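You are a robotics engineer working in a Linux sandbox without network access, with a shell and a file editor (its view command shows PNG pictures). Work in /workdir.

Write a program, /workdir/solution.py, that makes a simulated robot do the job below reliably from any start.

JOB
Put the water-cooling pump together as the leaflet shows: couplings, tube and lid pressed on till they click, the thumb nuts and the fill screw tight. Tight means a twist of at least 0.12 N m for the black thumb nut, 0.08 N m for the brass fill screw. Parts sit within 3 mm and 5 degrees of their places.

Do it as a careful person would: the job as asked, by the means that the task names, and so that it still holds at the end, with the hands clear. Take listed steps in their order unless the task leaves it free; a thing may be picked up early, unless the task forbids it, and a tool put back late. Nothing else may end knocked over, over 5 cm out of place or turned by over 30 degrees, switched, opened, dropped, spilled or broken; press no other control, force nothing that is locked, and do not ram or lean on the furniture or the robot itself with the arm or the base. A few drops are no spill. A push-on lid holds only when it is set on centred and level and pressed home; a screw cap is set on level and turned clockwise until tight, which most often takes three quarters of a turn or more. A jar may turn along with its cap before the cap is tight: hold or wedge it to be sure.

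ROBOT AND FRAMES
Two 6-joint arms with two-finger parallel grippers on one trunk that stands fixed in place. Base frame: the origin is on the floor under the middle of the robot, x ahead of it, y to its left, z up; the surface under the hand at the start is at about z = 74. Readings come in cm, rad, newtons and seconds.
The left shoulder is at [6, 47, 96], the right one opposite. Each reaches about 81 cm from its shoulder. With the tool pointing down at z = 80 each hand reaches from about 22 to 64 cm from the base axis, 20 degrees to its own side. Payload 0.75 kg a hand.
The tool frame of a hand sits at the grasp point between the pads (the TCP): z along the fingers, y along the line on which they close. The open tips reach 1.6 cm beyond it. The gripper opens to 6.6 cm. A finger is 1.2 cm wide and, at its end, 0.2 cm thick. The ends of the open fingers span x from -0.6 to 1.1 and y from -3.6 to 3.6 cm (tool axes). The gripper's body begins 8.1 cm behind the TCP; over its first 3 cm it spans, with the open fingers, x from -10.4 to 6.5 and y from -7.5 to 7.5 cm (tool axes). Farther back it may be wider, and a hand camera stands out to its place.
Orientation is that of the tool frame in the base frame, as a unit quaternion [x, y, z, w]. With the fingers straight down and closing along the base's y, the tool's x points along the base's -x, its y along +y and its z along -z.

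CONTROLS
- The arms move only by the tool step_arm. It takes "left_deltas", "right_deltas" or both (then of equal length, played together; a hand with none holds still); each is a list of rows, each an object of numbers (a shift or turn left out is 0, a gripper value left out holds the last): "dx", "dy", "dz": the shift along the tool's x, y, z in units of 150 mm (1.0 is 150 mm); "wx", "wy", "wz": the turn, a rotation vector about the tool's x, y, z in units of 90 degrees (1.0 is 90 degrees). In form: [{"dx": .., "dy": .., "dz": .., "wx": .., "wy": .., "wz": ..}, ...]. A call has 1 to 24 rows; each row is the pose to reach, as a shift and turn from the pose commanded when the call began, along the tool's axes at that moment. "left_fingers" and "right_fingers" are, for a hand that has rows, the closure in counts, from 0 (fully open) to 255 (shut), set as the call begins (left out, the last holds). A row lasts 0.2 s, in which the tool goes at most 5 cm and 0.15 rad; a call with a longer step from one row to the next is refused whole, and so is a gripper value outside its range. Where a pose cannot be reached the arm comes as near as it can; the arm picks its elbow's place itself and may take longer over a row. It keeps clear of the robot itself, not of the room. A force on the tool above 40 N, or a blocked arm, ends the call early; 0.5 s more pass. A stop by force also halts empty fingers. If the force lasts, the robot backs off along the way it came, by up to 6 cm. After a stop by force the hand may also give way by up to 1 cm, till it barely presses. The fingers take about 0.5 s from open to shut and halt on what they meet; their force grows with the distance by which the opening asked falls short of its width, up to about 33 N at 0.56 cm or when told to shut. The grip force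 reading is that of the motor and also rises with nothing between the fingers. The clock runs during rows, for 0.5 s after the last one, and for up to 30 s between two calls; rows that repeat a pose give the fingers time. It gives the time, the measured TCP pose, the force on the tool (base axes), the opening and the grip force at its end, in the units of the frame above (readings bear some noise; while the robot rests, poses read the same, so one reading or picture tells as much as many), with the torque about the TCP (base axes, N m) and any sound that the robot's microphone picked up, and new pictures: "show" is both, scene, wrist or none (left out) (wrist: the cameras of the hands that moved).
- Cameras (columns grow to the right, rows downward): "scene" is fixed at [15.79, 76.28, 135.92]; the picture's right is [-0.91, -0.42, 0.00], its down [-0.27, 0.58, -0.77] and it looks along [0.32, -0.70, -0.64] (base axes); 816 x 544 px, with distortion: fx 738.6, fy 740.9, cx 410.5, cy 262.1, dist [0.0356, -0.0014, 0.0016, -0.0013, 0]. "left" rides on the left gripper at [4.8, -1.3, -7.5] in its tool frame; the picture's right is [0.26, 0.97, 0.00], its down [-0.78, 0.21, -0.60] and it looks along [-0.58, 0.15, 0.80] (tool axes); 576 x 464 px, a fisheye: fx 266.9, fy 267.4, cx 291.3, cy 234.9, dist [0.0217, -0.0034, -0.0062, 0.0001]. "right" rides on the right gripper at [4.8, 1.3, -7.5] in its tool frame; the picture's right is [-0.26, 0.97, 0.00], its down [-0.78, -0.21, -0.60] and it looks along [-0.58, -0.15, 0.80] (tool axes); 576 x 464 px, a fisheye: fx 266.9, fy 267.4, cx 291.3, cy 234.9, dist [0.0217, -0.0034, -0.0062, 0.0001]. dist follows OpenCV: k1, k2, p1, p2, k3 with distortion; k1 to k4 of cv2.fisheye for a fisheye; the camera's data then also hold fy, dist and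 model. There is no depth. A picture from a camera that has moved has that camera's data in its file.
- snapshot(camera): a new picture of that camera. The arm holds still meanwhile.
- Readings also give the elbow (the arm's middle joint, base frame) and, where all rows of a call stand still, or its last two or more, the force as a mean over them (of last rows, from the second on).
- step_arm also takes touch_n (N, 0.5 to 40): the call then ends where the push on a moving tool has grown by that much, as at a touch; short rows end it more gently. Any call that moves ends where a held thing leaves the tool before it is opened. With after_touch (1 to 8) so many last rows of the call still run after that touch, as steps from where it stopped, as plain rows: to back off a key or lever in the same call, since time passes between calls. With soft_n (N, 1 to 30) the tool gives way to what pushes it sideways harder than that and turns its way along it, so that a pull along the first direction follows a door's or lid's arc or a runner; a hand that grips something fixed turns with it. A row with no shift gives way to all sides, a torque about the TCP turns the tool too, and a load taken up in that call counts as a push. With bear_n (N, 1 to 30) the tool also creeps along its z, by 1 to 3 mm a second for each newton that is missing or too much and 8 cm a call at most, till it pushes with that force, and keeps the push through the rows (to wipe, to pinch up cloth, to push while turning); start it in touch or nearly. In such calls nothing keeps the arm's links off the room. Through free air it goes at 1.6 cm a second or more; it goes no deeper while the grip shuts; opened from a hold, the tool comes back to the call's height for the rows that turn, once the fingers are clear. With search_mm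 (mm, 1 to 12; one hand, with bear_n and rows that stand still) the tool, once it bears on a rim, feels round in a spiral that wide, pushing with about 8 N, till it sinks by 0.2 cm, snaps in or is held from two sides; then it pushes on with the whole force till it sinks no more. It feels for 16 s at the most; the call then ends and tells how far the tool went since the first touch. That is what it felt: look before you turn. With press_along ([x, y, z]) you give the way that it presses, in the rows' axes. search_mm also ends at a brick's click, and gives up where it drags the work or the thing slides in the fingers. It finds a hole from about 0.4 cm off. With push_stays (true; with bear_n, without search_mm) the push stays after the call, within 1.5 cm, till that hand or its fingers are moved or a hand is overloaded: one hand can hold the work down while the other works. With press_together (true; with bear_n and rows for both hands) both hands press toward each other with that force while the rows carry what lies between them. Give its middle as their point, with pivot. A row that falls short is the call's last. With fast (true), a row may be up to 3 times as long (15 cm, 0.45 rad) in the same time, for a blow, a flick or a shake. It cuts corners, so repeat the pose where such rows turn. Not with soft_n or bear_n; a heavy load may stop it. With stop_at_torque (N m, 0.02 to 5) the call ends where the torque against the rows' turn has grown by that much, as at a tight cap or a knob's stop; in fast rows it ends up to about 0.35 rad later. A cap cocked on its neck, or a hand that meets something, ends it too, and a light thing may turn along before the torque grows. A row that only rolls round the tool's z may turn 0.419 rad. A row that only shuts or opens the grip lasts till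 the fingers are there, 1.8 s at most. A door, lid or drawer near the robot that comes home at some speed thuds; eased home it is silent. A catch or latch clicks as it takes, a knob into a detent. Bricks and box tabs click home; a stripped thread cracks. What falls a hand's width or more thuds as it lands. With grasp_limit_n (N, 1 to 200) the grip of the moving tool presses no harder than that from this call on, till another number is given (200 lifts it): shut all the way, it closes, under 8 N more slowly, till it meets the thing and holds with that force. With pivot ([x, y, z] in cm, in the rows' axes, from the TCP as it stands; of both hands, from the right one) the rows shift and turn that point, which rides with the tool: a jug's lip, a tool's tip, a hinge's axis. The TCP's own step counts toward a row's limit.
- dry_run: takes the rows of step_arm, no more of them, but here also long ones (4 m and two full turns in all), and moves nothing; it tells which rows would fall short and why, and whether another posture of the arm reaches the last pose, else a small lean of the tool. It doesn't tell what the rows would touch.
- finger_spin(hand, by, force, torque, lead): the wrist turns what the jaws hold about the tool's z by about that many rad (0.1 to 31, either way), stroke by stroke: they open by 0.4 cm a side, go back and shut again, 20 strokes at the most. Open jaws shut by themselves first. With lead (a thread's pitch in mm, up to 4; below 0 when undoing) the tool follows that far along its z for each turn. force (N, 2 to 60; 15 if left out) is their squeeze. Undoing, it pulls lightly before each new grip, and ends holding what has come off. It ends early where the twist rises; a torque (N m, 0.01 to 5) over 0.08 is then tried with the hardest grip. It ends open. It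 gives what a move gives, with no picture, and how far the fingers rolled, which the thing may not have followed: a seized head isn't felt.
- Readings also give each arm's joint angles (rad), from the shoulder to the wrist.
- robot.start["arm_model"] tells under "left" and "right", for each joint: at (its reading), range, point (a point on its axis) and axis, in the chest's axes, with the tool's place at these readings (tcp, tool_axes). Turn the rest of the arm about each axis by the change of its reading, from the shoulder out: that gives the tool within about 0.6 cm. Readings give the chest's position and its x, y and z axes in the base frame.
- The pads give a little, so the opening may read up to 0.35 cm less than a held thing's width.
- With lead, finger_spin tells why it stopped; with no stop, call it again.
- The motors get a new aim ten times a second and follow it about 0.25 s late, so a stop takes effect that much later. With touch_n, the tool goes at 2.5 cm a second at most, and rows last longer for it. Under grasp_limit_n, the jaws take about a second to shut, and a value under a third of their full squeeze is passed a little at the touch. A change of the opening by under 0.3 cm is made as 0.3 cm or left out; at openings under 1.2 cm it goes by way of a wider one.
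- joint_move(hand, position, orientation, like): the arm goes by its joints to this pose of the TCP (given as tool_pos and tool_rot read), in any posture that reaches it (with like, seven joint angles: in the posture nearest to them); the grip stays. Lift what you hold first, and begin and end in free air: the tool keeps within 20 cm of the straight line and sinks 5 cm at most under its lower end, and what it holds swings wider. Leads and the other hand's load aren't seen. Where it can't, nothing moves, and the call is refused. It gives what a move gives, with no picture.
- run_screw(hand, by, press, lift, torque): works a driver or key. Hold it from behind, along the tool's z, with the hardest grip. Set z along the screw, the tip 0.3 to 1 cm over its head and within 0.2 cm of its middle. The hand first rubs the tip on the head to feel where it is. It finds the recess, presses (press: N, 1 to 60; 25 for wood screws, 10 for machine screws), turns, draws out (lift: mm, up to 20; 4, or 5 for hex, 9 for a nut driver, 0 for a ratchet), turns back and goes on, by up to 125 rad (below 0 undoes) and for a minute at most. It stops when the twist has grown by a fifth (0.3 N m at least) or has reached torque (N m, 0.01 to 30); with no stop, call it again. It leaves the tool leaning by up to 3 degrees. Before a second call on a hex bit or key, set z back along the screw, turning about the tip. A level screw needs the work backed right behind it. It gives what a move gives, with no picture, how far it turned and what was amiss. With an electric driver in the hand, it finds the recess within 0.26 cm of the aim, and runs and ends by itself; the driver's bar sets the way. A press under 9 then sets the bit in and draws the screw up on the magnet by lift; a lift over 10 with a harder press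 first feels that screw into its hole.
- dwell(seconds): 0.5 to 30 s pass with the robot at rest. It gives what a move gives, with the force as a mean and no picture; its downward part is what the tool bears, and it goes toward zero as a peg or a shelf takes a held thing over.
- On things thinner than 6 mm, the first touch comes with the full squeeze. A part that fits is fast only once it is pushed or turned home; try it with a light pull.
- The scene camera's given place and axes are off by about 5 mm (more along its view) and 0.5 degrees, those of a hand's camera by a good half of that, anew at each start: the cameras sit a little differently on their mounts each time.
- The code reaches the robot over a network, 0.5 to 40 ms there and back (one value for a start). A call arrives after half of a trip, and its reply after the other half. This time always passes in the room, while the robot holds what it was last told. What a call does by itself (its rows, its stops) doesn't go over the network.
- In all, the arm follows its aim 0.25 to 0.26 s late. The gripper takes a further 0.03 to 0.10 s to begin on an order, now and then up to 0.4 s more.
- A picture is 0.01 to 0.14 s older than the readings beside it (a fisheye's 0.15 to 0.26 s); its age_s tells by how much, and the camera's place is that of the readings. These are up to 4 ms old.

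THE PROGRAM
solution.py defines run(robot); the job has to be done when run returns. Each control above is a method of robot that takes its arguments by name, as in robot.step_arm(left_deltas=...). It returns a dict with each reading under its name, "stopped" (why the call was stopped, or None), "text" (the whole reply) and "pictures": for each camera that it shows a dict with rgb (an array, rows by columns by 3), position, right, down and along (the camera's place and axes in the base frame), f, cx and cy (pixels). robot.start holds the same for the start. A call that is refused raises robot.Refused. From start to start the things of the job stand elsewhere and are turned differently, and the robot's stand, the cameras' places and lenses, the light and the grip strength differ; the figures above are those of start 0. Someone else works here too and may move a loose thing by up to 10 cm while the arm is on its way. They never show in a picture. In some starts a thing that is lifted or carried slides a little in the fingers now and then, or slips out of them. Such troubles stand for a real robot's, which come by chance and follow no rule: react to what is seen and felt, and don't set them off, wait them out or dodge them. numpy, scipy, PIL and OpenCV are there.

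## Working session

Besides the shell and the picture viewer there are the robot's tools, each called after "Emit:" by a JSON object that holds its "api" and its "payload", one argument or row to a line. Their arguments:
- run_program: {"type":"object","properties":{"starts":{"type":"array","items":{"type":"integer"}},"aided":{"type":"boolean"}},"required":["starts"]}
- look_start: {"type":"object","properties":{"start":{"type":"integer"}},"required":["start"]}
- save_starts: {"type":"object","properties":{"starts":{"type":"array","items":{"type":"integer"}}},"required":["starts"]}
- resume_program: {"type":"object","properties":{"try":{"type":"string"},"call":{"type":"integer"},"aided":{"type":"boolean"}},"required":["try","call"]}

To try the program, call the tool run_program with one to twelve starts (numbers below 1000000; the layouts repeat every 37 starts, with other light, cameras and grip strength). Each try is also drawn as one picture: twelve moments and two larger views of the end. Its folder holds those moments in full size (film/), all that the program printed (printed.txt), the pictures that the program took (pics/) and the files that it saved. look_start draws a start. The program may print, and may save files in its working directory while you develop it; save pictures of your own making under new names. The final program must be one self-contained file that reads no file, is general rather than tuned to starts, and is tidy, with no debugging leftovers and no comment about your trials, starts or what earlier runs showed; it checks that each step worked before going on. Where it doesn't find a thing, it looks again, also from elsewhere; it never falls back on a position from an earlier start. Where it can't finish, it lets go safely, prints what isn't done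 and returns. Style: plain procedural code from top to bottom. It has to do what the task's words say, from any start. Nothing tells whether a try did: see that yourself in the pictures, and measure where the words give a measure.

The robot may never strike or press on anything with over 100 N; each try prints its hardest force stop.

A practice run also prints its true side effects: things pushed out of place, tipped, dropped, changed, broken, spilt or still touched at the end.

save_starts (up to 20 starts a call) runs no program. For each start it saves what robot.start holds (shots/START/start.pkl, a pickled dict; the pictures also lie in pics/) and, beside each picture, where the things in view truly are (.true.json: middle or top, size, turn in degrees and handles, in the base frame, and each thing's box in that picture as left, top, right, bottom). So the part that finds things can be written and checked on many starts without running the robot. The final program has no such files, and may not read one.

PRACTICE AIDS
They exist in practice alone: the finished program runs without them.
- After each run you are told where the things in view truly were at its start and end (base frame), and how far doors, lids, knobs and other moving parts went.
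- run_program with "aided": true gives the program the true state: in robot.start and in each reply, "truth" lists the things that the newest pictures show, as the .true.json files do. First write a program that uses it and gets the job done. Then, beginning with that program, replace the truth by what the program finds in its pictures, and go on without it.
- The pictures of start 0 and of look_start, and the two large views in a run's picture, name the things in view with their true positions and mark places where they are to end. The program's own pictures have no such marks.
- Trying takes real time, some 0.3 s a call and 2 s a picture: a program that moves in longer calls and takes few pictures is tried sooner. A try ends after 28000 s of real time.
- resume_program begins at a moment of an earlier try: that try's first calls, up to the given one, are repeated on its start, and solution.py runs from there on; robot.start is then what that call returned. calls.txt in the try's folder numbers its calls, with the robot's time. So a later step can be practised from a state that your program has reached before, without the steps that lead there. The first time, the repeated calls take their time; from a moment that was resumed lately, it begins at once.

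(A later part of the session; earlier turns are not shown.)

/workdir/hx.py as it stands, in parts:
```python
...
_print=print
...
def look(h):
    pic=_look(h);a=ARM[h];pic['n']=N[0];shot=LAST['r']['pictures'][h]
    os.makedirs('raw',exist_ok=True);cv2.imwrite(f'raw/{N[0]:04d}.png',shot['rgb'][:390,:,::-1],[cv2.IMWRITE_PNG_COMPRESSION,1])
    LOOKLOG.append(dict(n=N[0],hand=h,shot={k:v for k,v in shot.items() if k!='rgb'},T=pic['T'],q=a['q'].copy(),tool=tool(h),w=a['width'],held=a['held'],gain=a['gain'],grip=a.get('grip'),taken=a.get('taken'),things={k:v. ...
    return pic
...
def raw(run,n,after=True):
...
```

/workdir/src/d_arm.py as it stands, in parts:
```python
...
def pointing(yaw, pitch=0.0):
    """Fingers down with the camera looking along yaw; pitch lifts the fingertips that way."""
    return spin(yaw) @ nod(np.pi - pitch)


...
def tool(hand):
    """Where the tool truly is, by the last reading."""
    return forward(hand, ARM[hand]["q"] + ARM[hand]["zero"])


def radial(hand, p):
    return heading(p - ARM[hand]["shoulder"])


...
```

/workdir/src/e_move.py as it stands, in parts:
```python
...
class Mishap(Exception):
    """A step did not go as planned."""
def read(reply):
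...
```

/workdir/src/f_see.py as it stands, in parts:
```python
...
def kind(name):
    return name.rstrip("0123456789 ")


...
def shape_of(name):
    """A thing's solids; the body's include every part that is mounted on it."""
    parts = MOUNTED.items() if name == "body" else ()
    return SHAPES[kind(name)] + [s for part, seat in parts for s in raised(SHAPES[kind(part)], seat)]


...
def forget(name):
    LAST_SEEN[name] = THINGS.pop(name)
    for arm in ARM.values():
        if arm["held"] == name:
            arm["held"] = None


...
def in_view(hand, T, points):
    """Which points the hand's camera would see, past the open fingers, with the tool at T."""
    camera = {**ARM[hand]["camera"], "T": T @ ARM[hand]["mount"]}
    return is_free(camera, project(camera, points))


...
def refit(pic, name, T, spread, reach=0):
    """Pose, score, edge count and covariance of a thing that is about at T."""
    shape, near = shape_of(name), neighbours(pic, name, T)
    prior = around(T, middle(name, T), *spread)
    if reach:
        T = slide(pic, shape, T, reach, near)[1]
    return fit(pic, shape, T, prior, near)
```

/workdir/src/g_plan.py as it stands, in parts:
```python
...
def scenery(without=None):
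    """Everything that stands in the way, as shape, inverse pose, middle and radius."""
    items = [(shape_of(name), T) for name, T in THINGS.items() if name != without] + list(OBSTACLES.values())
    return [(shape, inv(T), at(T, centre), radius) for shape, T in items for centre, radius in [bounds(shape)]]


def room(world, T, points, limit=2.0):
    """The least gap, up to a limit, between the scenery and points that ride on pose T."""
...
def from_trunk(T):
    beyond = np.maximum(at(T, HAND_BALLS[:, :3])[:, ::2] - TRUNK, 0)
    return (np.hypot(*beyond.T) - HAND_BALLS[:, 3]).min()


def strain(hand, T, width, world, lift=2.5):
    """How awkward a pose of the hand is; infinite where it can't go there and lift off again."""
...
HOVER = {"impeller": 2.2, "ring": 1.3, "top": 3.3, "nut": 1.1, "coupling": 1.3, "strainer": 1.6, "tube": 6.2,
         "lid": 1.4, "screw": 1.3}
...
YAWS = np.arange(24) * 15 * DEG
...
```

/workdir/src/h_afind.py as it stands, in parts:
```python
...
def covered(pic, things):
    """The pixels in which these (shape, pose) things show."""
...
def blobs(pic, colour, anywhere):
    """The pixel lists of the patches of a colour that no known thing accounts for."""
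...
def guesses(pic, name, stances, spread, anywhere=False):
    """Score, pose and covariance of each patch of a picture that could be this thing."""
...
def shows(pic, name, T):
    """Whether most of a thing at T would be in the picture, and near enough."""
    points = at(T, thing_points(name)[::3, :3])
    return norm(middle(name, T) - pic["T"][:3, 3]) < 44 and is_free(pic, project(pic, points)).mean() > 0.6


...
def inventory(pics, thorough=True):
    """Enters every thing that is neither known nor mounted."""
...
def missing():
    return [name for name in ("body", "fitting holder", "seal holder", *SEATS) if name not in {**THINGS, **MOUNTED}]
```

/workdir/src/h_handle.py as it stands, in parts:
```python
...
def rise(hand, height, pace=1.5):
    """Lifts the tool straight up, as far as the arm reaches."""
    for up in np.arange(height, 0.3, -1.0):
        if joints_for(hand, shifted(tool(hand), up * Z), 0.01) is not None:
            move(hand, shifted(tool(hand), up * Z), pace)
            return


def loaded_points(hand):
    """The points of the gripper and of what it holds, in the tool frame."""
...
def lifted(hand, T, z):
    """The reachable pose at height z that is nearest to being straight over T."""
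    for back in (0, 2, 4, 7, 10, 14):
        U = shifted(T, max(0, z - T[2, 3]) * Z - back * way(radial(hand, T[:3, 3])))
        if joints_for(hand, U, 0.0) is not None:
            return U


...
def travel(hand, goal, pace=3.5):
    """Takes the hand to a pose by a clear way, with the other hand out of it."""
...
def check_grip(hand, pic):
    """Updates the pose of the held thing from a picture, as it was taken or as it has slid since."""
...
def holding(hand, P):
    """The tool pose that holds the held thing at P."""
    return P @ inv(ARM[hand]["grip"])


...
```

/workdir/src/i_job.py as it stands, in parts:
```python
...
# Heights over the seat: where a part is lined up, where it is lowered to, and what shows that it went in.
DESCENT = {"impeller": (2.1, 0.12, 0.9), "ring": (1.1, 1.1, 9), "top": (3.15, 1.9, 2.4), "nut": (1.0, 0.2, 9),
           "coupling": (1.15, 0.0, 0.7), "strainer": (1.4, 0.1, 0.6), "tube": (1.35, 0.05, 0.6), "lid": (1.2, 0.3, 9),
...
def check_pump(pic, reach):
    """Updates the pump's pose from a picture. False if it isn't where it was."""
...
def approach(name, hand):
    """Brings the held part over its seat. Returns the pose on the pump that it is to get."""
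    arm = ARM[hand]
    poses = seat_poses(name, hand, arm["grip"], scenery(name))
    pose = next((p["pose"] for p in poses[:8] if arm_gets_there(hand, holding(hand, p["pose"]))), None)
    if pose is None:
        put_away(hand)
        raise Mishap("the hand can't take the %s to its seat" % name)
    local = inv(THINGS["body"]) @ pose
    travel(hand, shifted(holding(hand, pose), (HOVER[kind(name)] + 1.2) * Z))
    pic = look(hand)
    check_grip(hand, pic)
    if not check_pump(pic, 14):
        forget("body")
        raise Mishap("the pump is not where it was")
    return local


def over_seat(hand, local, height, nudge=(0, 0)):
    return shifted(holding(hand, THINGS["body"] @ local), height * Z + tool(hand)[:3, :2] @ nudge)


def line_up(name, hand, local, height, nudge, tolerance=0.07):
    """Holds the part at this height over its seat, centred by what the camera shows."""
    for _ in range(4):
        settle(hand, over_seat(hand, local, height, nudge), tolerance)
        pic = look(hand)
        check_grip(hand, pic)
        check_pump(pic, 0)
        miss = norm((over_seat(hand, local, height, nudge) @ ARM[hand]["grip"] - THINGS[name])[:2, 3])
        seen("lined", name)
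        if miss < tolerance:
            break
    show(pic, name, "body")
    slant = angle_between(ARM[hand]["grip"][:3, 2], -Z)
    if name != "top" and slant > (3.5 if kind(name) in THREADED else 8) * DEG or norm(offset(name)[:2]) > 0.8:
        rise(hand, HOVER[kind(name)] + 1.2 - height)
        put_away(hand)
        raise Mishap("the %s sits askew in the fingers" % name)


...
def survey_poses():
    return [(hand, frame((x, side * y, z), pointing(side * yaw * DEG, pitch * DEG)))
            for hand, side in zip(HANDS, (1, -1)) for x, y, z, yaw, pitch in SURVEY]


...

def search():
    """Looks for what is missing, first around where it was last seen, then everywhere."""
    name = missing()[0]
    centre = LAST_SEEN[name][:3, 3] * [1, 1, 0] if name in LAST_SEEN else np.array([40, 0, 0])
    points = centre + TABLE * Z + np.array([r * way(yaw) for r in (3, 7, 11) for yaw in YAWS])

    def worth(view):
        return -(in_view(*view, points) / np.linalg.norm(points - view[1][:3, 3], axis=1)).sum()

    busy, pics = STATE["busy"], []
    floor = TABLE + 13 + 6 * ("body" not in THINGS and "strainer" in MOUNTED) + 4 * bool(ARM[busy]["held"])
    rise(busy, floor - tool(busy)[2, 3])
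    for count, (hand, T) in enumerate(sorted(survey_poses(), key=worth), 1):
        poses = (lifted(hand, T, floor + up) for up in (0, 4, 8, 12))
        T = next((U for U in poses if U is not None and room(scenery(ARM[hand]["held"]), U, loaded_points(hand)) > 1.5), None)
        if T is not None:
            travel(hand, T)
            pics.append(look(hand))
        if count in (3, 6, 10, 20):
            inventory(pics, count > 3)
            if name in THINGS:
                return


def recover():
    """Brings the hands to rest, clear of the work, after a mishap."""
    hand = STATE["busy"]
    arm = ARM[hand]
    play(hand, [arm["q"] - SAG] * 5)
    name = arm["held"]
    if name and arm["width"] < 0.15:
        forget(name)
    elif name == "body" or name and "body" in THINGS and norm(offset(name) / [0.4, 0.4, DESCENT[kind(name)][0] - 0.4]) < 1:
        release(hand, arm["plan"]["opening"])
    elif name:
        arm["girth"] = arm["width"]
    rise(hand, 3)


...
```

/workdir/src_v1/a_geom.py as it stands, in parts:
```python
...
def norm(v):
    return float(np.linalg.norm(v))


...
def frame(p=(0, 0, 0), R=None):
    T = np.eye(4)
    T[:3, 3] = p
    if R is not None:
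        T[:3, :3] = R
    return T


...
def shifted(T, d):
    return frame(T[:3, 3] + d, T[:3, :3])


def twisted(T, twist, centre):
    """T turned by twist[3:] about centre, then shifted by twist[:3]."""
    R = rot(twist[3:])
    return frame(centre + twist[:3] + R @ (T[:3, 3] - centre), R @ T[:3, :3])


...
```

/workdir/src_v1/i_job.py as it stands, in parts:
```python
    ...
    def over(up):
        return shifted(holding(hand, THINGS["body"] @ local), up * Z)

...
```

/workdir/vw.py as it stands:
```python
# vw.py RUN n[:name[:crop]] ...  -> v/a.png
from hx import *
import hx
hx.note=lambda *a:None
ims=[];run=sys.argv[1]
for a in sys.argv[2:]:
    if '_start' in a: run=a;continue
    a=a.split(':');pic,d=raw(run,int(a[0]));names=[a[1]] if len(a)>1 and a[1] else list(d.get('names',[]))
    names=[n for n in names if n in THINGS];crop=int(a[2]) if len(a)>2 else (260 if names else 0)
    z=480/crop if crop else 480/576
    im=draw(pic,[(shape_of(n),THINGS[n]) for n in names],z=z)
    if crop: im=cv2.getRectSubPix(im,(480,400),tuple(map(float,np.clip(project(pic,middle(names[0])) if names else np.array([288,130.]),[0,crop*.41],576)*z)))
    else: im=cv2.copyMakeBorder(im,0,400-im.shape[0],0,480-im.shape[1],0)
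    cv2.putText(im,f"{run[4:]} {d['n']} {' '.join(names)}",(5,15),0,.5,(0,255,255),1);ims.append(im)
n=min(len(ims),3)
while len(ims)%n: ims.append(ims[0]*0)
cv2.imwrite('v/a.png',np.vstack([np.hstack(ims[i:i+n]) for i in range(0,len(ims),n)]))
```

Emit:
{"api": "run_program", "payload": {
  "starts": [7,2,27],
  "aided": true
}}

```text
start 7: the program ran to its end; ended at 1599 s after 678 calls; force stops 0; side effects: pump top is still touched; picture: runs/038_start7/film.png
truly, at the start (base frame, cm): pump body middle [38.3, 10.3, 77.4], turned 89.0 degrees; orange impeller middle [49.9, 17.0, 75.1], turned -111.0 degrees; red seal ring middle [30.0, 24.7, 75.5], turned -101.0 degrees; white pump top middle [46.2, 29.2, 75.6], turned -127.0 degrees; blue strainer middle [37.2, -2.6, 76.8], turned -43.0 degrees; black thumb nut middle [44.6, -4.9, 74.7], turned -29.0 degrees; black thumb nut middle [24.0, -20.9, 74.7], turned -111.0 degrees; black thumb nut middle [28.2, -22.2, 74.7], turned -148.0 degrees; black thumb nut middle [25.1, 5.6, 74.7], turned 46.0 degrees; chrome hose coupling middle [46.4, -10.1, 74.9], turned -79.0 degrees; chrome hose coupling middle [49.8, 9.0, 74.9], turned 176.0 degrees; clear reservoir tube middle [25.2, -12.3, 76.3], turned 167.0 degrees; black reservoir lid middle [28.3, -28.5, 75.0], turned -119.0 degrees; brass fill screw middle [44.5, -17.4, 75.0], turned -13.0 degrees; fitting holder middle [36.6, -18.0, 74.7], turned -90.0 degrees; seal holder middle [30.0, 24.7, 74.9], turned -101.0 degrees
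truly, at the end (base frame, cm): pump body middle [38.3, 10.3, 77.4], turned 89.0 degrees; orange impeller middle [38.3, 8.5, 77.9], turned -5.0 degrees; red seal ring middle [38.2, 8.5, 78.2], turned -1.0 degrees; white pump top middle [27.7, 42.9, 102.4], turned -1.0 degrees; blue strainer middle [37.2, -2.6, 76.8], turned -43.0 degrees; black thumb nut middle [44.6, -4.9, 74.7], turned -29.0 degrees; black thumb nut middle [24.0, -20.9, 74.7], turned -111.0 degrees; black thumb nut middle [28.2, -22.2, 74.7], turned -148.0 degrees; black thumb nut middle [25.1, 5.6, 74.7], turned 46.0 degrees; chrome hose coupling middle [46.4, -10.1, 74.9], turned -79.0 degrees; chrome hose coupling middle [49.8, 9.0, 74.9], turned 176.0 degrees; clear reservoir tube middle [25.2, -12.3, 76.3], turned 167.0 degrees; black reservoir lid middle [28.3, -28.5, 75.0], turned -119.0 degrees; brass fill screw middle [44.5, -17.4, 75.0], turned -13.0 degrees; fitting holder middle [36.6, -18.0, 74.7], turned -90.0 degrees; key switch middle [38.5, -46.9, 75.5], turned -90.0 degrees
                                   ~~~~~~~~^^^^^^^^^^^^^^^^^^^^^^^^^
  File "/workdir/src/g_plan.py", line 286, in placings
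    takers = (seat_hands(name, pump()) if wanted > 1 else ()) or HANDS
                               ~~~~^^
  File "/workdir/src/g_plan.py", line 147, in pump
    return STATE.get("pump goal", THINGS["body"])
                                  ~~~~~~^^^^^^^^
KeyError: 'body'

2 mounted; 7 mishaps

start 2: the program ran to its end; ended at 2136 s after 866 calls; force stops 0; side effects: pump top is still touched; picture: runs/038_start2/film.png
truly, at the start (base frame, cm): pump body middle [39.1, 3.4, 77.4], turned 175.0 degrees; orange impeller middle [22.3, 27.4, 75.1], turned 52.0 degrees; red seal ring middle [31.0, 24.8, 75.5], turned -78.0 degrees; white pump top middle [49.0, 24.3, 75.6], turned -60.0 degrees; blue strainer middle [44.8, -19.2, 76.8], turned -177.0 degrees; black thumb nut middle [24.0, -1.1, 74.7], turned 118.0 degrees; black thumb nut middle [38.2, -10.5, 74.7], turned 9.0 degrees; black thumb nut middle [19.7, -9.6, 74.7], turned -157.0 degrees; black thumb nut middle [36.6, 17.4, 74.7], turned -79.0 degrees; chrome hose coupling middle [47.1, 12.8, 74.9], turned 130.0 degrees; chrome hose coupling middle [22.4, 4.5, 74.9], turned -120.0 degrees; clear reservoir tube middle [24.0, 11.9, 76.3], turned -53.0 degrees; black reservoir lid middle [50.3, -13.9, 75.0], turned -80.0 degrees; brass fill screw middle [37.5, -5.9, 75.0], turned 89.0 degrees; fitting holder middle [31.6, -18.0, 74.7], turned -90.0 degrees; seal holder middle [31.0, 24.8, 74.9], turned -78.0 degrees
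truly, at the end (base frame, cm): pump body middle [33.5, 3.9, 77.4], turned 95.0 degrees; orange impeller middle [33.7, 2.1, 77.9], turned 136.0 degrees; red seal ring middle [33.7, 2.1, 78.2], turned 3.0 degrees; white pump top middle [26.5, 42.9, 102.5], turned 0.0 degrees; blue strainer middle [44.8, -19.2, 76.8], turned -177.0 degrees; black thumb nut middle [24.0, -1.1, 74.7], turned 118.0 degrees; black thumb nut middle [38.2, -10.5, 74.7], turned 9.0 degrees; black thumb nut middle [19.7, -9.6, 74.7], turned -157.0 degrees; black thumb nut middle [36.6, 17.4, 74.7], turned -79.0 degrees; chrome hose coupling middle [47.1, 12.8, 74.9], turned 130.0 degrees; chrome hose coupling middle [22.4, 4.5, 74.9], turned -120.0 degrees; clear reservoir tube middle [38.7, 37.7, 76.4], turned -74.0 degrees; black reservoir lid middle [50.3, -13.9, 75.0], turned -80.0 degrees; brass fill screw middle [48.8, 39.5, 75.0], turned 111.0 degrees; key switch middle [33.5, -46.9, 75.5], turned -90.0 degrees; key switch middle [29.7, -46.9, 75.5], turned -90.0 degrees
                                   ~~~~~~~~^^^^^^^^^^^^^^^^^^^^^^^^^
  File "/workdir/src/g_plan.py", line 286, in placings
    takers = (seat_hands(name, pump()) if wanted > 1 else ()) or HANDS
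                               ~~~~^^
  File "/workdir/src/g_plan.py", line 147, in pump
    return STATE.get("pump goal", THINGS["body"])
                                  ~~~~~~^^^^^^^^
KeyError: 'body'

2 mounted; 7 mishaps

start 27: the program ran to its end; ended at 893 s after 444 calls; force stops 0; side effects: pump top is still touched; picture: runs/038_start27/film.png
truly, at the start (base frame, cm): pump body middle [43.3, -3.3, 77.4], turned -96.0 degrees; orange impeller middle [31.1, 6.0, 75.1], turned -113.0 degrees; red seal ring middle [30.7, 19.1, 75.5], turned -91.0 degrees; white pump top middle [43.2, 18.8, 75.6], turned -125.0 degrees; blue strainer middle [32.6, -44.0, 76.8], turned 39.0 degrees; black thumb nut middle [55.5, -33.8, 74.7], turned 35.0 degrees; black thumb nut middle [48.7, -31.2, 74.7], turned -98.0 degrees; black thumb nut middle [31.6, -1.7, 74.7], turned 123.0 degrees; black thumb nut middle [51.3, -25.7, 74.7], turned 119.0 degrees; chrome hose coupling middle [45.7, -18.2, 74.9], turned -139.0 degrees; chrome hose coupling middle [25.0, 9.5, 74.9], turned -20.0 degrees; clear reservoir tube middle [27.0, -26.1, 76.3], turned -109.0 degrees; black reservoir lid middle [27.3, -12.6, 75.0], turned 153.0 degrees; brass fill screw middle [24.6, -35.2, 75.0], turned -45.0 degrees; seal holder middle [30.7, 19.1, 74.9], turned -91.0 degrees; fitting holder middle [36.6, -28.0, 74.7], turned -90.0 degrees
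truly, at the end (base frame, cm): pump body middle [28.6, -6.1, 77.4], turned -77.0 degrees; orange impeller middle [28.2, -4.3, 77.9], turned -123.0 degrees; red seal ring middle [28.2, -4.3, 78.2], turned -148.0 degrees; white pump top middle [28.5, -5.9, 85.6], turned -78.0 degrees; blue strainer middle [32.6, -44.0, 76.8], turned 39.0 degrees; black thumb nut middle [55.5, -33.8, 74.7], turned 35.0 degrees; black thumb nut middle [48.7, -31.2, 74.7], turned -98.0 degrees; black thumb nut middle [44.6, -25.5, 74.7], turned 97.0 degrees; black thumb nut middle [51.3, -25.7, 74.7], turned 119.0 degrees; chrome hose coupling middle [45.7, -18.2, 74.9], turned -139.0 degrees; chrome hose coupling middle [25.0, 9.5, 74.9], turned -20.0 degrees; clear reservoir tube middle [27.0, -26.1, 76.3], turned -109.0 degrees; black reservoir lid middle [48.9, -39.3, 75.0], turned 101.0 degrees; brass fill screw middle [24.6, -35.2, 75.0], turned -45.0 degrees; fitting holder middle [36.6, -28.0, 74.7], turned -90.0 degrees; seal holder middle [30.6, 18.7, 74.9], turned -92.0 degrees
                                   ~~~~~~~~^^^^^^^^^^^^^^^^^^^^^^^^^
  File "/workdir/src/g_plan.py", line 286, in placings
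    takers = (seat_hands(name, pump()) if wanted > 1 else ()) or HANDS
                               ~~~~^^
  File "/workdir/src/g_plan.py", line 147, in pump
    return STATE.get("pump goal", THINGS["body"])
                                  ~~~~~~^^^^^^^^
KeyError: 'body'

2 mounted; 8 mishaps
```

```bash
cd /workdir && grep -v -e "seen " -e landmark runs/038_start7/log.txt | cut -c1-170 | head -75; grep -h -e PRINT -e "left " -e sunk runs/038_start2/log.txt runs/038_start27/log.txt | cut -c1-190
```

```text
  44 leaflet 0.9 [63.5 -8.  74. ]
  44 ===== impeller t 89.5 cpu 33.34
  45 bring impeller left [49.93 17.21 77.35]
  51 check impeller 1.0 112 [ 0.08 -0.06 -0.   -0.   -0.    0.  ]
  55 took impeller 3.28 3.4
  57 grip impeller 0.98 [ 0.15  0.03  0.   -0.   -0.01 -0.  ] 3.28
  62 grip impeller 0.94 [ 0.17  0.02 -0.04 -0.   -0.01 -0.  ] 3.28
  62 pump 0.88 503 [-0.06  0.06 -0.    0.   -0.   -0.  ]
  66 grip impeller 0.96 [ 0.17  0.02 -0.04  0.   -0.01 -0.  ] 3.28
  66 pump 0.85 495 [ 0.1  -0.11 -0.03  0.   -0.    0.  ]
  66 lined impeller [0.08 0.07 2.24] TRUE [ 0.   -0.03  2.22] tilt 1 yaw -95 ERR [-0.05  0.12 -0.02] left
  70 grip impeller 0.93 [ 0.18  0.02 -0.05  0.   -0.   -0.  ] 3.28
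  70 pump 0.86 492 [-0.03  0.11  0.01 -0.    0.   -0.  ]
  70 lined impeller [-0.09 -0.05  2.08] TRUE [ 0.   -0.03  2.02] tilt 1 yaw -94 ERR [ 0.08 -0.04 -0.06] left
  74 grip impeller 0.92 [ 0.18  0.02 -0.05 -0.   -0.   -0.  ] 3.28
  74 pump 0.85 503 [-0.02 -0.08  0.03 -0.   -0.    0.  ]
  74 lined impeller [ 0.09 -0.03  2.14] TRUE [ 0.1  -0.03  2.12] tilt 0 yaw -95 ERR [ 0.01 -0.01 -0.02] left
  77 grip impeller 0.93 [ 0.18  0.02 -0.05 -0.   -0.   -0.  ] 3.28
  77 pump 0.86 494 [ 0.02 -0.01 -0.02 -0.    0.    0.  ]
  77 lined impeller [0.03 0.05 2.19] TRUE [-0.    0.07  2.12] tilt 0 yaw -95 ERR [-0.03 -0.01 -0.07] left
  79 sunk impeller [-0.21 -0.    0.36] TRUE [-0.1  -0.03  0.12] tilt 8 yaw -92 ERR [ 0.11  0.   -0.24] left
  85 pump 0.9 599 [-0.01  0.09 -0.    0.   -0.   -0.  ]
  85 left impeller [ 0.   -0.01  0.05] 0.93 0.95 [-0.01 -0.01  1.  ] TRUE [ 0.   -0.03  0.02] tilt 0 yaw -93 ERR [ 0.    0.03 -0.03] left
  85 ===== ring t 175.9 cpu 35.29
  86 bring ring left [30.96 26.62 77.01]
  91 check ring 0.98 258 [ 0.01 -0.03 -0.02 -0.   -0.   -0.05]
  97 took ring 0.34 0.45
  99 grip ring 1.0 [-0.03  0.    0.    0.02  0.   -0.01] 0.34
 105 grip ring 0.89 [-0.02  0.01 -0.04  0.01 -0.02 -0.  ] 0.34
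 105 pump 0.88 351 [ 0.02 -0.04 -0.   -0.   -0.    0.  ]
 109 grip ring 0.91 [-0.03  0.02 -0.03  0.   -0.06 -0.  ] 0.34
 109 pump 0.86 340 [ 0.   -0.02  0.01  0.    0.    0.  ]
 109 lined ring [0.03 0.07 0.96] TRUE [-0.    0.07  0.85] tilt 1 yaw -90 ERR [-0.03  0.01 -0.12] left
 113 grip ring 0.92 [-0.03  0.02 -0.03  0.02 -0.05 -0.  ] 0.34
 113 pump 0.88 354 [-0.03 -0.   -0.01 -0.    0.   -0.  ]
 113 lined ring [-0.04 -0.07  1.16] TRUE [ 0.   -0.13  0.95] tilt 3 yaw -90 ERR [ 0.07  0.04 -0.2 ] left
 117 rival 0.9 [-0.03  0.02 -0.11 -0.01 -0.06 -0.  ]
 117 grip ring 0.86 [-0.02  0.01 -0.03  0.   -0.01 -0.  ] 0.34
 117 pump 0.87 355 [ 0.08 -0.02 -0.02  0.   -0.    0.  ]
 117 lined ring [ 0.07 -0.02  1.16] TRUE [ 0.1  -0.03  0.95] tilt 3 yaw -90 ERR [ 0.04  0.   -0.21] left
 121 rival 0.88 [-0.03  0.02 -0.12 -0.01 -0.06 -0.  ]
 121 grip ring 0.87 [-0.03  0.01 -0.04  0.01 -0.03 -0.  ] 0.34
 121 pump 0.85 338 [-0.04 -0.    0.05 -0.    0.   -0.  ]
 121 lined ring [-0.08  0.04  1.  ] TRUE [-0.1   0.07  0.95] tilt 0 yaw -90 ERR [-0.03 -0.02 -0.05] left
 127 pump 0.93 473 [ 0.01 -0.02 -0.04  0.    0.   -0.  ]
 127 left ring [0.03 0.04 0.  ] 0.89 0.93 [-0.03  0.06  1.  ] TRUE [-0.    0.07 -0.05] tilt 0 yaw -90 ERR [-0.03 -0.01 -0.05] left
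 127 ===== top t 231.3 cpu 36.78
 128 bring top left [45.71 29.52 76.1 ]
 133 check top 0.85 311 [ 0.05 -0.02  0.05  0.   -0.   -0.  ]
 137 took top 5.56 5.6
 139 rival 0.85 [ 0.    0.01 -0.05 -0.    0.    0.  ]
 139 grip top 0.85 [ 0.    0.02 -0.05 -0.    0.    0.  ] 5.56
 145 rival 0.85 [ 0.01  0.02 -0.05 -0.    0.    0.  ]
 145 grip top 0.85 [ 0.01  0.02 -0.05 -0.    0.    0.  ] 5.56
 145 pump 0.0 0 [ 0.    0.    0.03 -0.    0.    0.  ]
 145 PRINT top: the pump is not where it was
 147 ===== top t 270.2 cpu 37.77
 216 PRINT top: can't find: body
 218 ===== top t 449.1 cpu 57.14
 293 PRINT top: can't find: body
 295 ===== top t 642.0 cpu 74.44
 369 PRINT top: can't find: body
 371 ===== top t 832.9 cpu 90.75
 446 PRINT top: can't find: body
 448 ===== top t 1025.3 cpu 106.85
 523 PRINT top: can't find: body
 525 ===== top t 1218.1 cpu 123.26
 600 PRINT top: can't find: body
 602 ===== top t 1411.3 cpu 139.96
 676 PRINT top: can't find: body
 678 CRASH Traceback (most recent call last):
  File "/workdir/hx.py", line 74, in main
    else: run(robot)
          ~~~^^^^^^^
  File "/workdir/src/i_job.py", line 298, in run
  45 pump left 0 [33.  4. 74.] ['screw', 'tube'] 4.74
  46 relay screw left [37.66 -5.99 76.65] 20 0 [49. 40. 74.]
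  74 pump left 0 [33.  4. 74.] ['tube'] 3.94
  75 relay tube left [23.63 11.49 76.68] -20 0 [43.36 39.15 76.43]
  98 pump left 0 [33.  4. 74.] [] 3.64
 118 bring impeller left [22.93 27.48 77.35]
 149 sunk impeller [-0.08  0.04  0.42] TRUE [-0.01 -0.04  0.12] tilt 6 yaw 42 ERR [ 0.08  0.07 -0.3 ] left
 155 left impeller [-0.09 -0.04  0.14] 0.92 0.97 [-0.02  0.02  1.  ] TRUE [-0.01 -0.04  0.02] tilt 0 yaw 41 ERR [ 0.08 -0.01 -0.12] left
 156 bring ring left [31.64 27.04 77.01]
 179 left ring [-0.04 -0.02  0.03] 0.84 0.84 [-0. -0.  1.] TRUE [-0.01 -0.04 -0.05] tilt 0 yaw -92 ERR [ 0.03  0.02 -0.08] left
 180 bring top left [49.45 24.14 76.1 ]
 195 PRINT top: the pump is not where it was
 287 PRINT top: can't find: body
 383 PRINT top: can't find: body
 479 PRINT top: can't find: body
 576 PRINT top: can't find: body
 672 PRINT top: can't find: body
 768 PRINT top: can't find: body
 864 PRINT top: can't find: body
  46 relay impeller left [31.78  5.52 76.7 ] 0 0 [39. 28. 74.]
  58   > ['stopped in row 4 (left hand): the held thing left the tool; the commanded pose is now the measured one']
  58 PRINT impeller: stopped in row 4 (left hand): the held thing left the tool; the commanded pose is now the measured one
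 146 bring impeller left [32.12  5.6  77.35]
 168 sunk impeller [-0.03  0.01  0.14] TRUE [0.08 0.09 0.02] tilt 1 yaw -46 ERR [ 0.11 -0.08 -0.12] left
 174 left impeller [0.03 0.07 0.01] 0.92 0.91 [-0.01  0.    1.  ] TRUE [-0.04  0.02  0.02] tilt 0 yaw -46 ERR [-0.07  0.05  0.01] left
 175 bring ring left [32.1  20.97 77.01]
 211 left ring [ 0.    0.05 -0.  ] 0.88 0.94 [ 0.01 -0.    1.  ] TRUE [-0.04  0.02 -0.05] tilt 0 yaw -71 ERR [-0.05  0.03 -0.05] left
 212 bring top left [43.75 18.47 76.1 ]
 227 PRINT top: the pump is not where it was
 249 PRINT top: the pump is not where it was
 273 PRINT top: the pump is not where it was
 296 PRINT top: the pump is not where it was
 318 PRINT top: the pump is not where it was
 342 PRINT top: the pump is not where it was
 347   > ['heard: thud', 'stopped in row 13 (left hand): the held thing left the tool; the commanded pose is now the measured one']
 347 PRINT top: stopped in row 13 (left hand): the held thing left the tool; the commanded pose is now the measured one
 376 relay top left [34.45 24.9  76.73] -34 0 [43.67 27.1  81.  ]
 403 relay top left [45.08 27.87 81.49] -34 0 [45. 26. 74.]
 427 bring top left [45.66 25.97 76.17]
 442 PRINT top: the pump is not where it was
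```

```bash
cd /workdir && python3 vw.py 038_start7 145:body:0 79:impeller 127:ring 038_start27 227:body:0 249:body:0 360::0; sed -n '/  46 relay/,/ 146 bring/p' runs/038_start27/log.txt | cut -c1-170 | head -50
```

```text
  46 relay impeller left [31.78  5.52 76.7 ] 0 0 [39. 28. 74.]
  51 check impeller 1.0 121 [ 0.11 -0.02 -0.03 -0.   -0.    0.  ]
  55 took impeller 3.3 3.4
  57 grip impeller 0.98 [ 0.06  0.02 -0.01 -0.   -0.01 -0.  ] 3.3
  58   > ['stopped in row 4 (left hand): the held thing left the tool; the commanded pose is now the measured one']
  58 PRINT impeller: stopped in row 4 (left hand): the held thing left the tool; the commanded pose is now the measured one
  60 ===== impeller t 148.3 cpu 33.8
  75 seen impeller 0.9 [31.95  5.9  75.17] [ 0. -0.  1.]
  75 seen impeller 0.89 [31.94  5.9  75.17] [ 0. -0.  1.]
  75 seen impeller 0.44 [32.43  5.8  75.71] [-0.99 -0.12 -0.  ]
  75 seen impeller 0.44 [32.13  5.67 75.71] [-0.63  0.78  0.  ]
  76 pump right 0 [29. -6. 74.] ['lid', 'nut 1'] 5.0
  77 relay lid right [ 27.78 -12.46  76.6 ] 0 0 [ 49. -40.  74.]
  80 check lid 0.88 155 [0.06 0.17 0.05 0.   0.   0.08]
  84 took lid 4.79 4.85
  86 rival 0.89 [ 0.    0.   -0.06 -0.   -0.   -0.  ]
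  86 grip lid 0.88 [ 0.    0.   -0.06 -0.   -0.   -0.  ] 4.79
  89 rival 0.81 [ 0.02 -0.   -0.06 -0.    0.    0.  ]
  89 grip lid 0.82 [ 0.01 -0.   -0.05 -0.    0.    0.  ] 4.77
  91 down lid [-0.13  0.12  0.06  0.01  0.   -0.  ]
  98 check lid 0.84 153 [ 0.03  0.03  0.04 -0.   -0.    0.01]
  99 pump right 0 [29. -6. 74.] ['nut 1'] 4.2
 100 relay nut 1 right [32.2  -1.58 76.05] 0 0 [ 45. -26.  74.]
 104 check nut 1 0.84 64 [ 0.26  0.1   0.03 -0.    0.   -0.08]
 109 took nut 1 1.47 1.55
 111 rival 0.84 [ 0.02 -0.   -0.26 -0.   -0.03 -0.  ]
 111 grip nut 1 0.84 [-0.03 -0.02 -0.11  0.   -0.   -0.  ] 1.47
 115 grip nut 1 0.89 [-0.04 -0.01 -0.11  0.   -0.   -0.  ] 1.47
 118 down nut 1 [-0.08  0.1  -0.02  0.    0.    0.  ]
 125 check nut 1 0.8 54 [-0.15 -0.09  0.03 -0.   -0.   -0.  ]
 126 pump right 0 [29. -6. 74.] [] 3.4
 129 check body 0.92 635 [ 0.02  0.02 -0.05  0.    0.   -0.  ]
 135 took body 5.59 5.6
 137 slid [ 0.26 -0.81 -0.76 -0.02  0.   -0.01] [ 4.   3.8 -9.6]
 145 check body 0.91 625 [-0.13  0.67  0.05  0.    0.   -0.06]
 146 bring impeller left [32.12  5.6  77.35]
```

View /workdir/v/a.png

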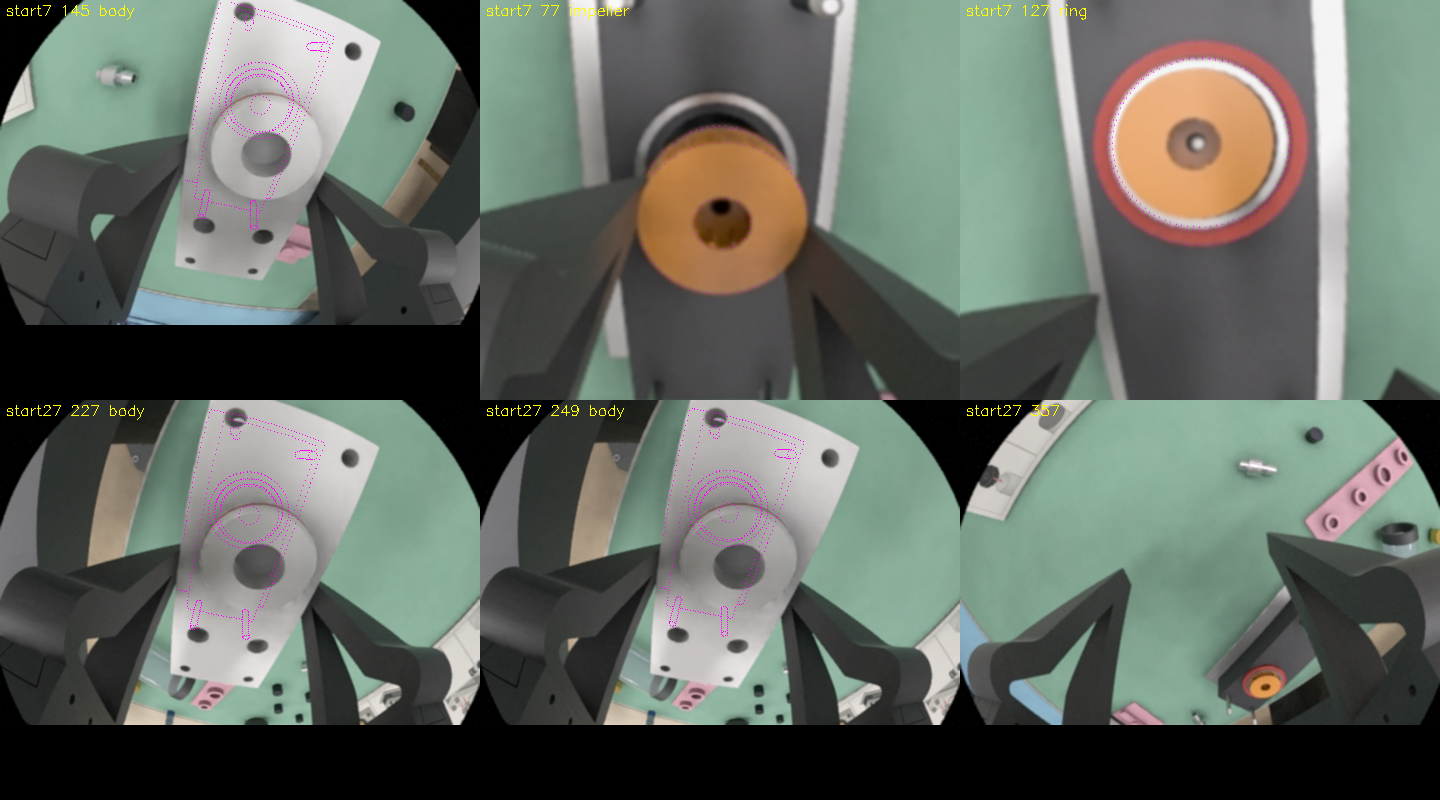

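```bash
cd /workdir && grep "seen body" runs/038_start7/log.txt | head -8; grep "seen body" runs/038_start27/log.txt | head -4; cat > t1.py <<'EOF'
from hx import *
import hx
hx.note=_print=__builtins__.print
raw('038_start7',150);ns=[d['n'] for d in LAST['looks'] if 147<d['n']<217];pics=[raw('038_start7',n)[0] for n in ns]
B=LAST_SEEN['body']
for p in pics:
    g=guesses(p,'body',(1,),(0.5, 0.08, 0.005, 0.15))
    _print(p['n'],p['hand'],shows(p,'body',B),[round(x[0],2) for x in g],refit(p,'body',B,(.3,.08,.005,.05),4)[1:3],[len(b) for b in blobs(p,'black',False)])
EOF
python3 t1.py
```

```text
 167 seen body 0.39 [38.13 10.15 77.2 ] [0. 0. 1.]
 167 seen body 0.31 [38.11 10.25 77.2 ] [0. 0. 1.]
 167 seen body 0.39 [38.13 10.15 77.2 ] [0. 0. 1.]
 167 seen body 0.31 [38.11 10.25 77.2 ] [0. 0. 1.]
 188 seen body 0.38 [38.12 10.21 77.2 ] [0. 0. 1.]
 188 seen body 0.3 [38.1  10.29 77.2 ] [0. 0. 1.]
 188 seen body 0.38 [38.12 10.21 77.2 ] [0. 0. 1.]
 188 seen body 0.3 [38.1  10.29 77.2 ] [0. 0. 1.]
 245 seen body 0.85 [28.76 -6.33 77.21] [ 0. -0.  1.]
 269 seen body 0.87 [28.77 -6.24 77.22] [-0. -0.  1.]
 292 seen body 0.81 [28.64 -6.32 77.21] [ 0. -0.  1.]
 314 seen body 0.87 [28.79 -6.27 77.22] [ 0. -0.  1.]
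150 left True [] (0.15884471305891595, 572) [11925, 2129]
153 left True [] (0.14131896351660153, 570) [2561, 812]
156 left True [] (0.2267782857507303, 607) [20, 840, 140, 2211]
160 left True [] (0.21789998186359472, 770) [1380, 24, 25]
163 left True [0.8, 0.8, 0.51] (0.808232962408577, 512) [3568, 133, 48]
167 left True [] (0.8025611030872927, 498) [833, 19, 31, 16, 152, 110, 1652, 149]
173 right False [] (0.7756209759237521, 373) [976, 158]
178 left False [] (0.4466945980698939, 290) [216, 604, 20]
184 right False [] (0.9026269669844833, 314) [2296, 53, 3912, 196]
188 right False [] (0.9263585095997354, 369) []
191 right False [] (0.8398230523735306, 436) [2347]
196 left False [] (0.9628084878638408, 205) [590, 20, 18, 133, 19]
199 left True [] (0.8864808908013557, 376) [111, 50, 48, 238]
201 left False [] (0.9379968863533406, 169) [56, 136]
206 right False [] (0.9944454244627126, 60) [9546]
208 right False [] (0.9411890836806218, 41) [82]
210 right False [] (0.0, 0) [1050]
212 right False [] (1.0, 12) [40]
214 right False [] (0.0, 0) [3709]
216 right False [] (0.0, 0) []
```

```bash
cd /workdir && python3 - <<'EOF'
p='/workdir/src/i_job.py';s=open(p).read()
s=s.replace('''"impeller": (2.1, 0.12, 0.9)''','''"impeller": (0.7, 0.12, 9)''')
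old=s[s.index('    travel(hand, shifted(holding(hand, pose), (HOVER'):s.index('def over_seat')]
new='''    over, found = shifted(holding(hand, pose), (HOVER[kind(name)] + 1.2) * Z), []
    views = [over]
    if name == "top":
        beside = [shifted(over, y * over[:3, 1]) for y in (7, -7)]
        views = sorted((T for T in beside if strain(hand, T, 6.6, scenery(name), 0) < np.inf),
                       key=lambda T: norm(gap(tool(hand), T)[:3]))
    for T in views:
        travel(hand, T)
        pic = look(hand)
        check_grip(hand, pic)
        if not check_pump(pic, 14):
            forget("body")
            raise Mishap("the pump is not where it was")
        found.append(THINGS["body"])
    if len(found) > 1:
        THINGS["body"] = twisted(found[0], gap(*found) / 2, found[0][:3, 3])
    travel(hand, shifted(holding(hand, THINGS["body"] @ local), (HOVER[kind(name)] + 1.2) * Z))
    return local


'''
s=s.replace(old,new)
s=s.replace('''        check_pump(pic, 0)
        miss''','''        if name != "top":
            check_pump(pic, 0)
        miss''')
old=s[s.index('def search():'):s.index('def recover():')]
new='''def search(name):
    """Looks for a thing, first around where it was last seen, then everywhere."""
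    busy, pics = STATE["busy"], []
    centre = LAST_SEEN[name][:3, 3] * [1, 1, 0] + TABLE * Z if name in LAST_SEEN else np.array([40, 0, TABLE])
    points = centre + np.array([r * way(yaw) for r in (3, 7, 11) for yaw in YAWS])
    views = sorted(survey_poses(), key=lambda v: -(in_view(*v, points) / np.linalg.norm(points - v[1][:3, 3], axis=1)).sum())
    yaws = radial(busy, centre) + np.array([0, -70, 70]) * DEG
    views[:0] = [(busy, frame(centre - 3 * way(yaw), pointing(yaw))) for yaw in yaws]
    floor = TABLE + 13 + 7 * (name == "body" and "strainer" in MOUNTED)
    rise(busy, floor - tool(busy)[2, 3])
    for count, (hand, T) in enumerate(views, 1):
        held, poses = ARM[hand]["held"], (lifted(hand, T, floor + up) for up in (0, 4, 8, 12))
        T = next((U for U in poses if U is not None and from_trunk(U) > 0.5
                  and room(scenery(held), U, loaded_points(hand)) > 1.5), None)
        if T is not None:
            travel(hand, T)
            pics.append(look(hand))
            pics[-1]["free"][covered(pics[-1], [(shape_of(held), THINGS[held])] if held else [])] = 0
        if count in (3, 7, 13, len(views)):
            inventory(pics, count > 3)
            if name in THINGS:
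                return
    raise Mishap("the %s is nowhere to be seen" % name)


'''
s=s.replace(old,new)
s=s.replace('''            search()
    if "body" not in THINGS or name not in THINGS:
        raise Mishap("can't find: %s" % ", ".join(missing()))
''','''            search(needed)
''')
open(p,'w').write(s)
p='/workdir/src/g_plan.py';s=open(p).read()
s=s.replace('''    return STATE.get("pump goal", THINGS["body"])''','''    return STATE.get("pump goal", {**LAST_SEEN, **THINGS}["body"])''')
open(p,'w').write(s)
EOF
ls runs/038_start7/ck
```

```text
127_231.3_3.661.pkl
147_270.2_3.304.pkl
218_449.1_6.028.pkl
295_642.0_6.041.pkl
371_832.9_6.039.pkl
448_1025.3_6.041.pkl
44_89.5_8.376.pkl
525_1218.1_6.040.pkl
602_1411.3_6.042.pkl
85_175.9_3.512.pkl
```

Emit:
{"api": "resume_program", "payload": {
  "try": "038_start7",
  "call": 127,
  "aided": true
}}

```text
start 7: the program ran to its end; ended at 1156 s after 624 calls; force stops 0; side effects: none; picture: runs/039_start7/film.png
truly, at the start (base frame, cm): pump body middle [38.3, 10.3, 77.4], turned 89.0 degrees; orange impeller middle [49.9, 17.0, 75.1], turned -111.0 degrees; red seal ring middle [30.0, 24.7, 75.5], turned -101.0 degrees; white pump top middle [46.2, 29.2, 75.6], turned -127.0 degrees; blue strainer middle [37.2, -2.6, 76.8], turned -43.0 degrees; black thumb nut middle [44.6, -4.9, 74.7], turned -29.0 degrees; black thumb nut middle [24.0, -20.9, 74.7], turned -111.0 degrees; black thumb nut middle [28.2, -22.2, 74.7], turned -148.0 degrees; black thumb nut middle [25.1, 5.6, 74.7], turned 46.0 degrees; chrome hose coupling middle [46.4, -10.1, 74.9], turned -79.0 degrees; chrome hose coupling middle [49.8, 9.0, 74.9], turned 176.0 degrees; clear reservoir tube middle [25.2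, -12.3, 76.3], turned 167.0 degrees; black reservoir lid middle [28.3, -28.5, 75.0], turned -119.0 degrees; brass fill screw middle [44.5, -17.4, 75.0], turned -13.0 degrees; fitting holder middle [36.6, -18.0, 74.7], turned -90.0 degrees; seal holder middle [30.0, 24.7, 74.9], turned -101.0 degrees
truly, at the end (base frame, cm): pump body middle [37.9, 10.6, 77.4], turned 92.0 degrees; white pump top middle [38.0, 10.6, 79.6], turned 92.0 degrees; blue strainer middle [37.2, -2.6, 76.8], turned -43.0 degrees; black thumb nut middle [44.6, -4.9, 74.7], turned -29.0 degrees; black thumb nut middle [24.0, -20.9, 74.7], turned -111.0 degrees; black thumb nut middle [35.8, 16.6, 80.9], turned 42.0 degrees; black thumb nut middle [25.1, 8.1, 74.7], turned -108.0 degrees; chrome hose coupling middle [46.4, -10.1, 74.9], turned -79.0 degrees; chrome hose coupling middle [49.8, 9.0, 74.9], turned 176.0 degrees; clear reservoir tube middle [25.2, -12.3, 76.3], turned 167.0 degrees; black reservoir lid middle [28.3, -28.5, 75.0], turned -119.0 degrees; brass fill screw middle [44.5, -17.4, 75.0], turned -13.0 degrees; key switch middle [34.7, -46.9, 75.5], turned -90.0 degrees; key switch middle [34.7, -50.5, 75.5], turned -90.0 degrees; key switch middle [38.5, -46.9, 75.5], turned -90.0 degrees; key switch middle [34.7, -54.1, 75.5], turned -90.0 degrees
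4 mounted; 9 mishaps
```

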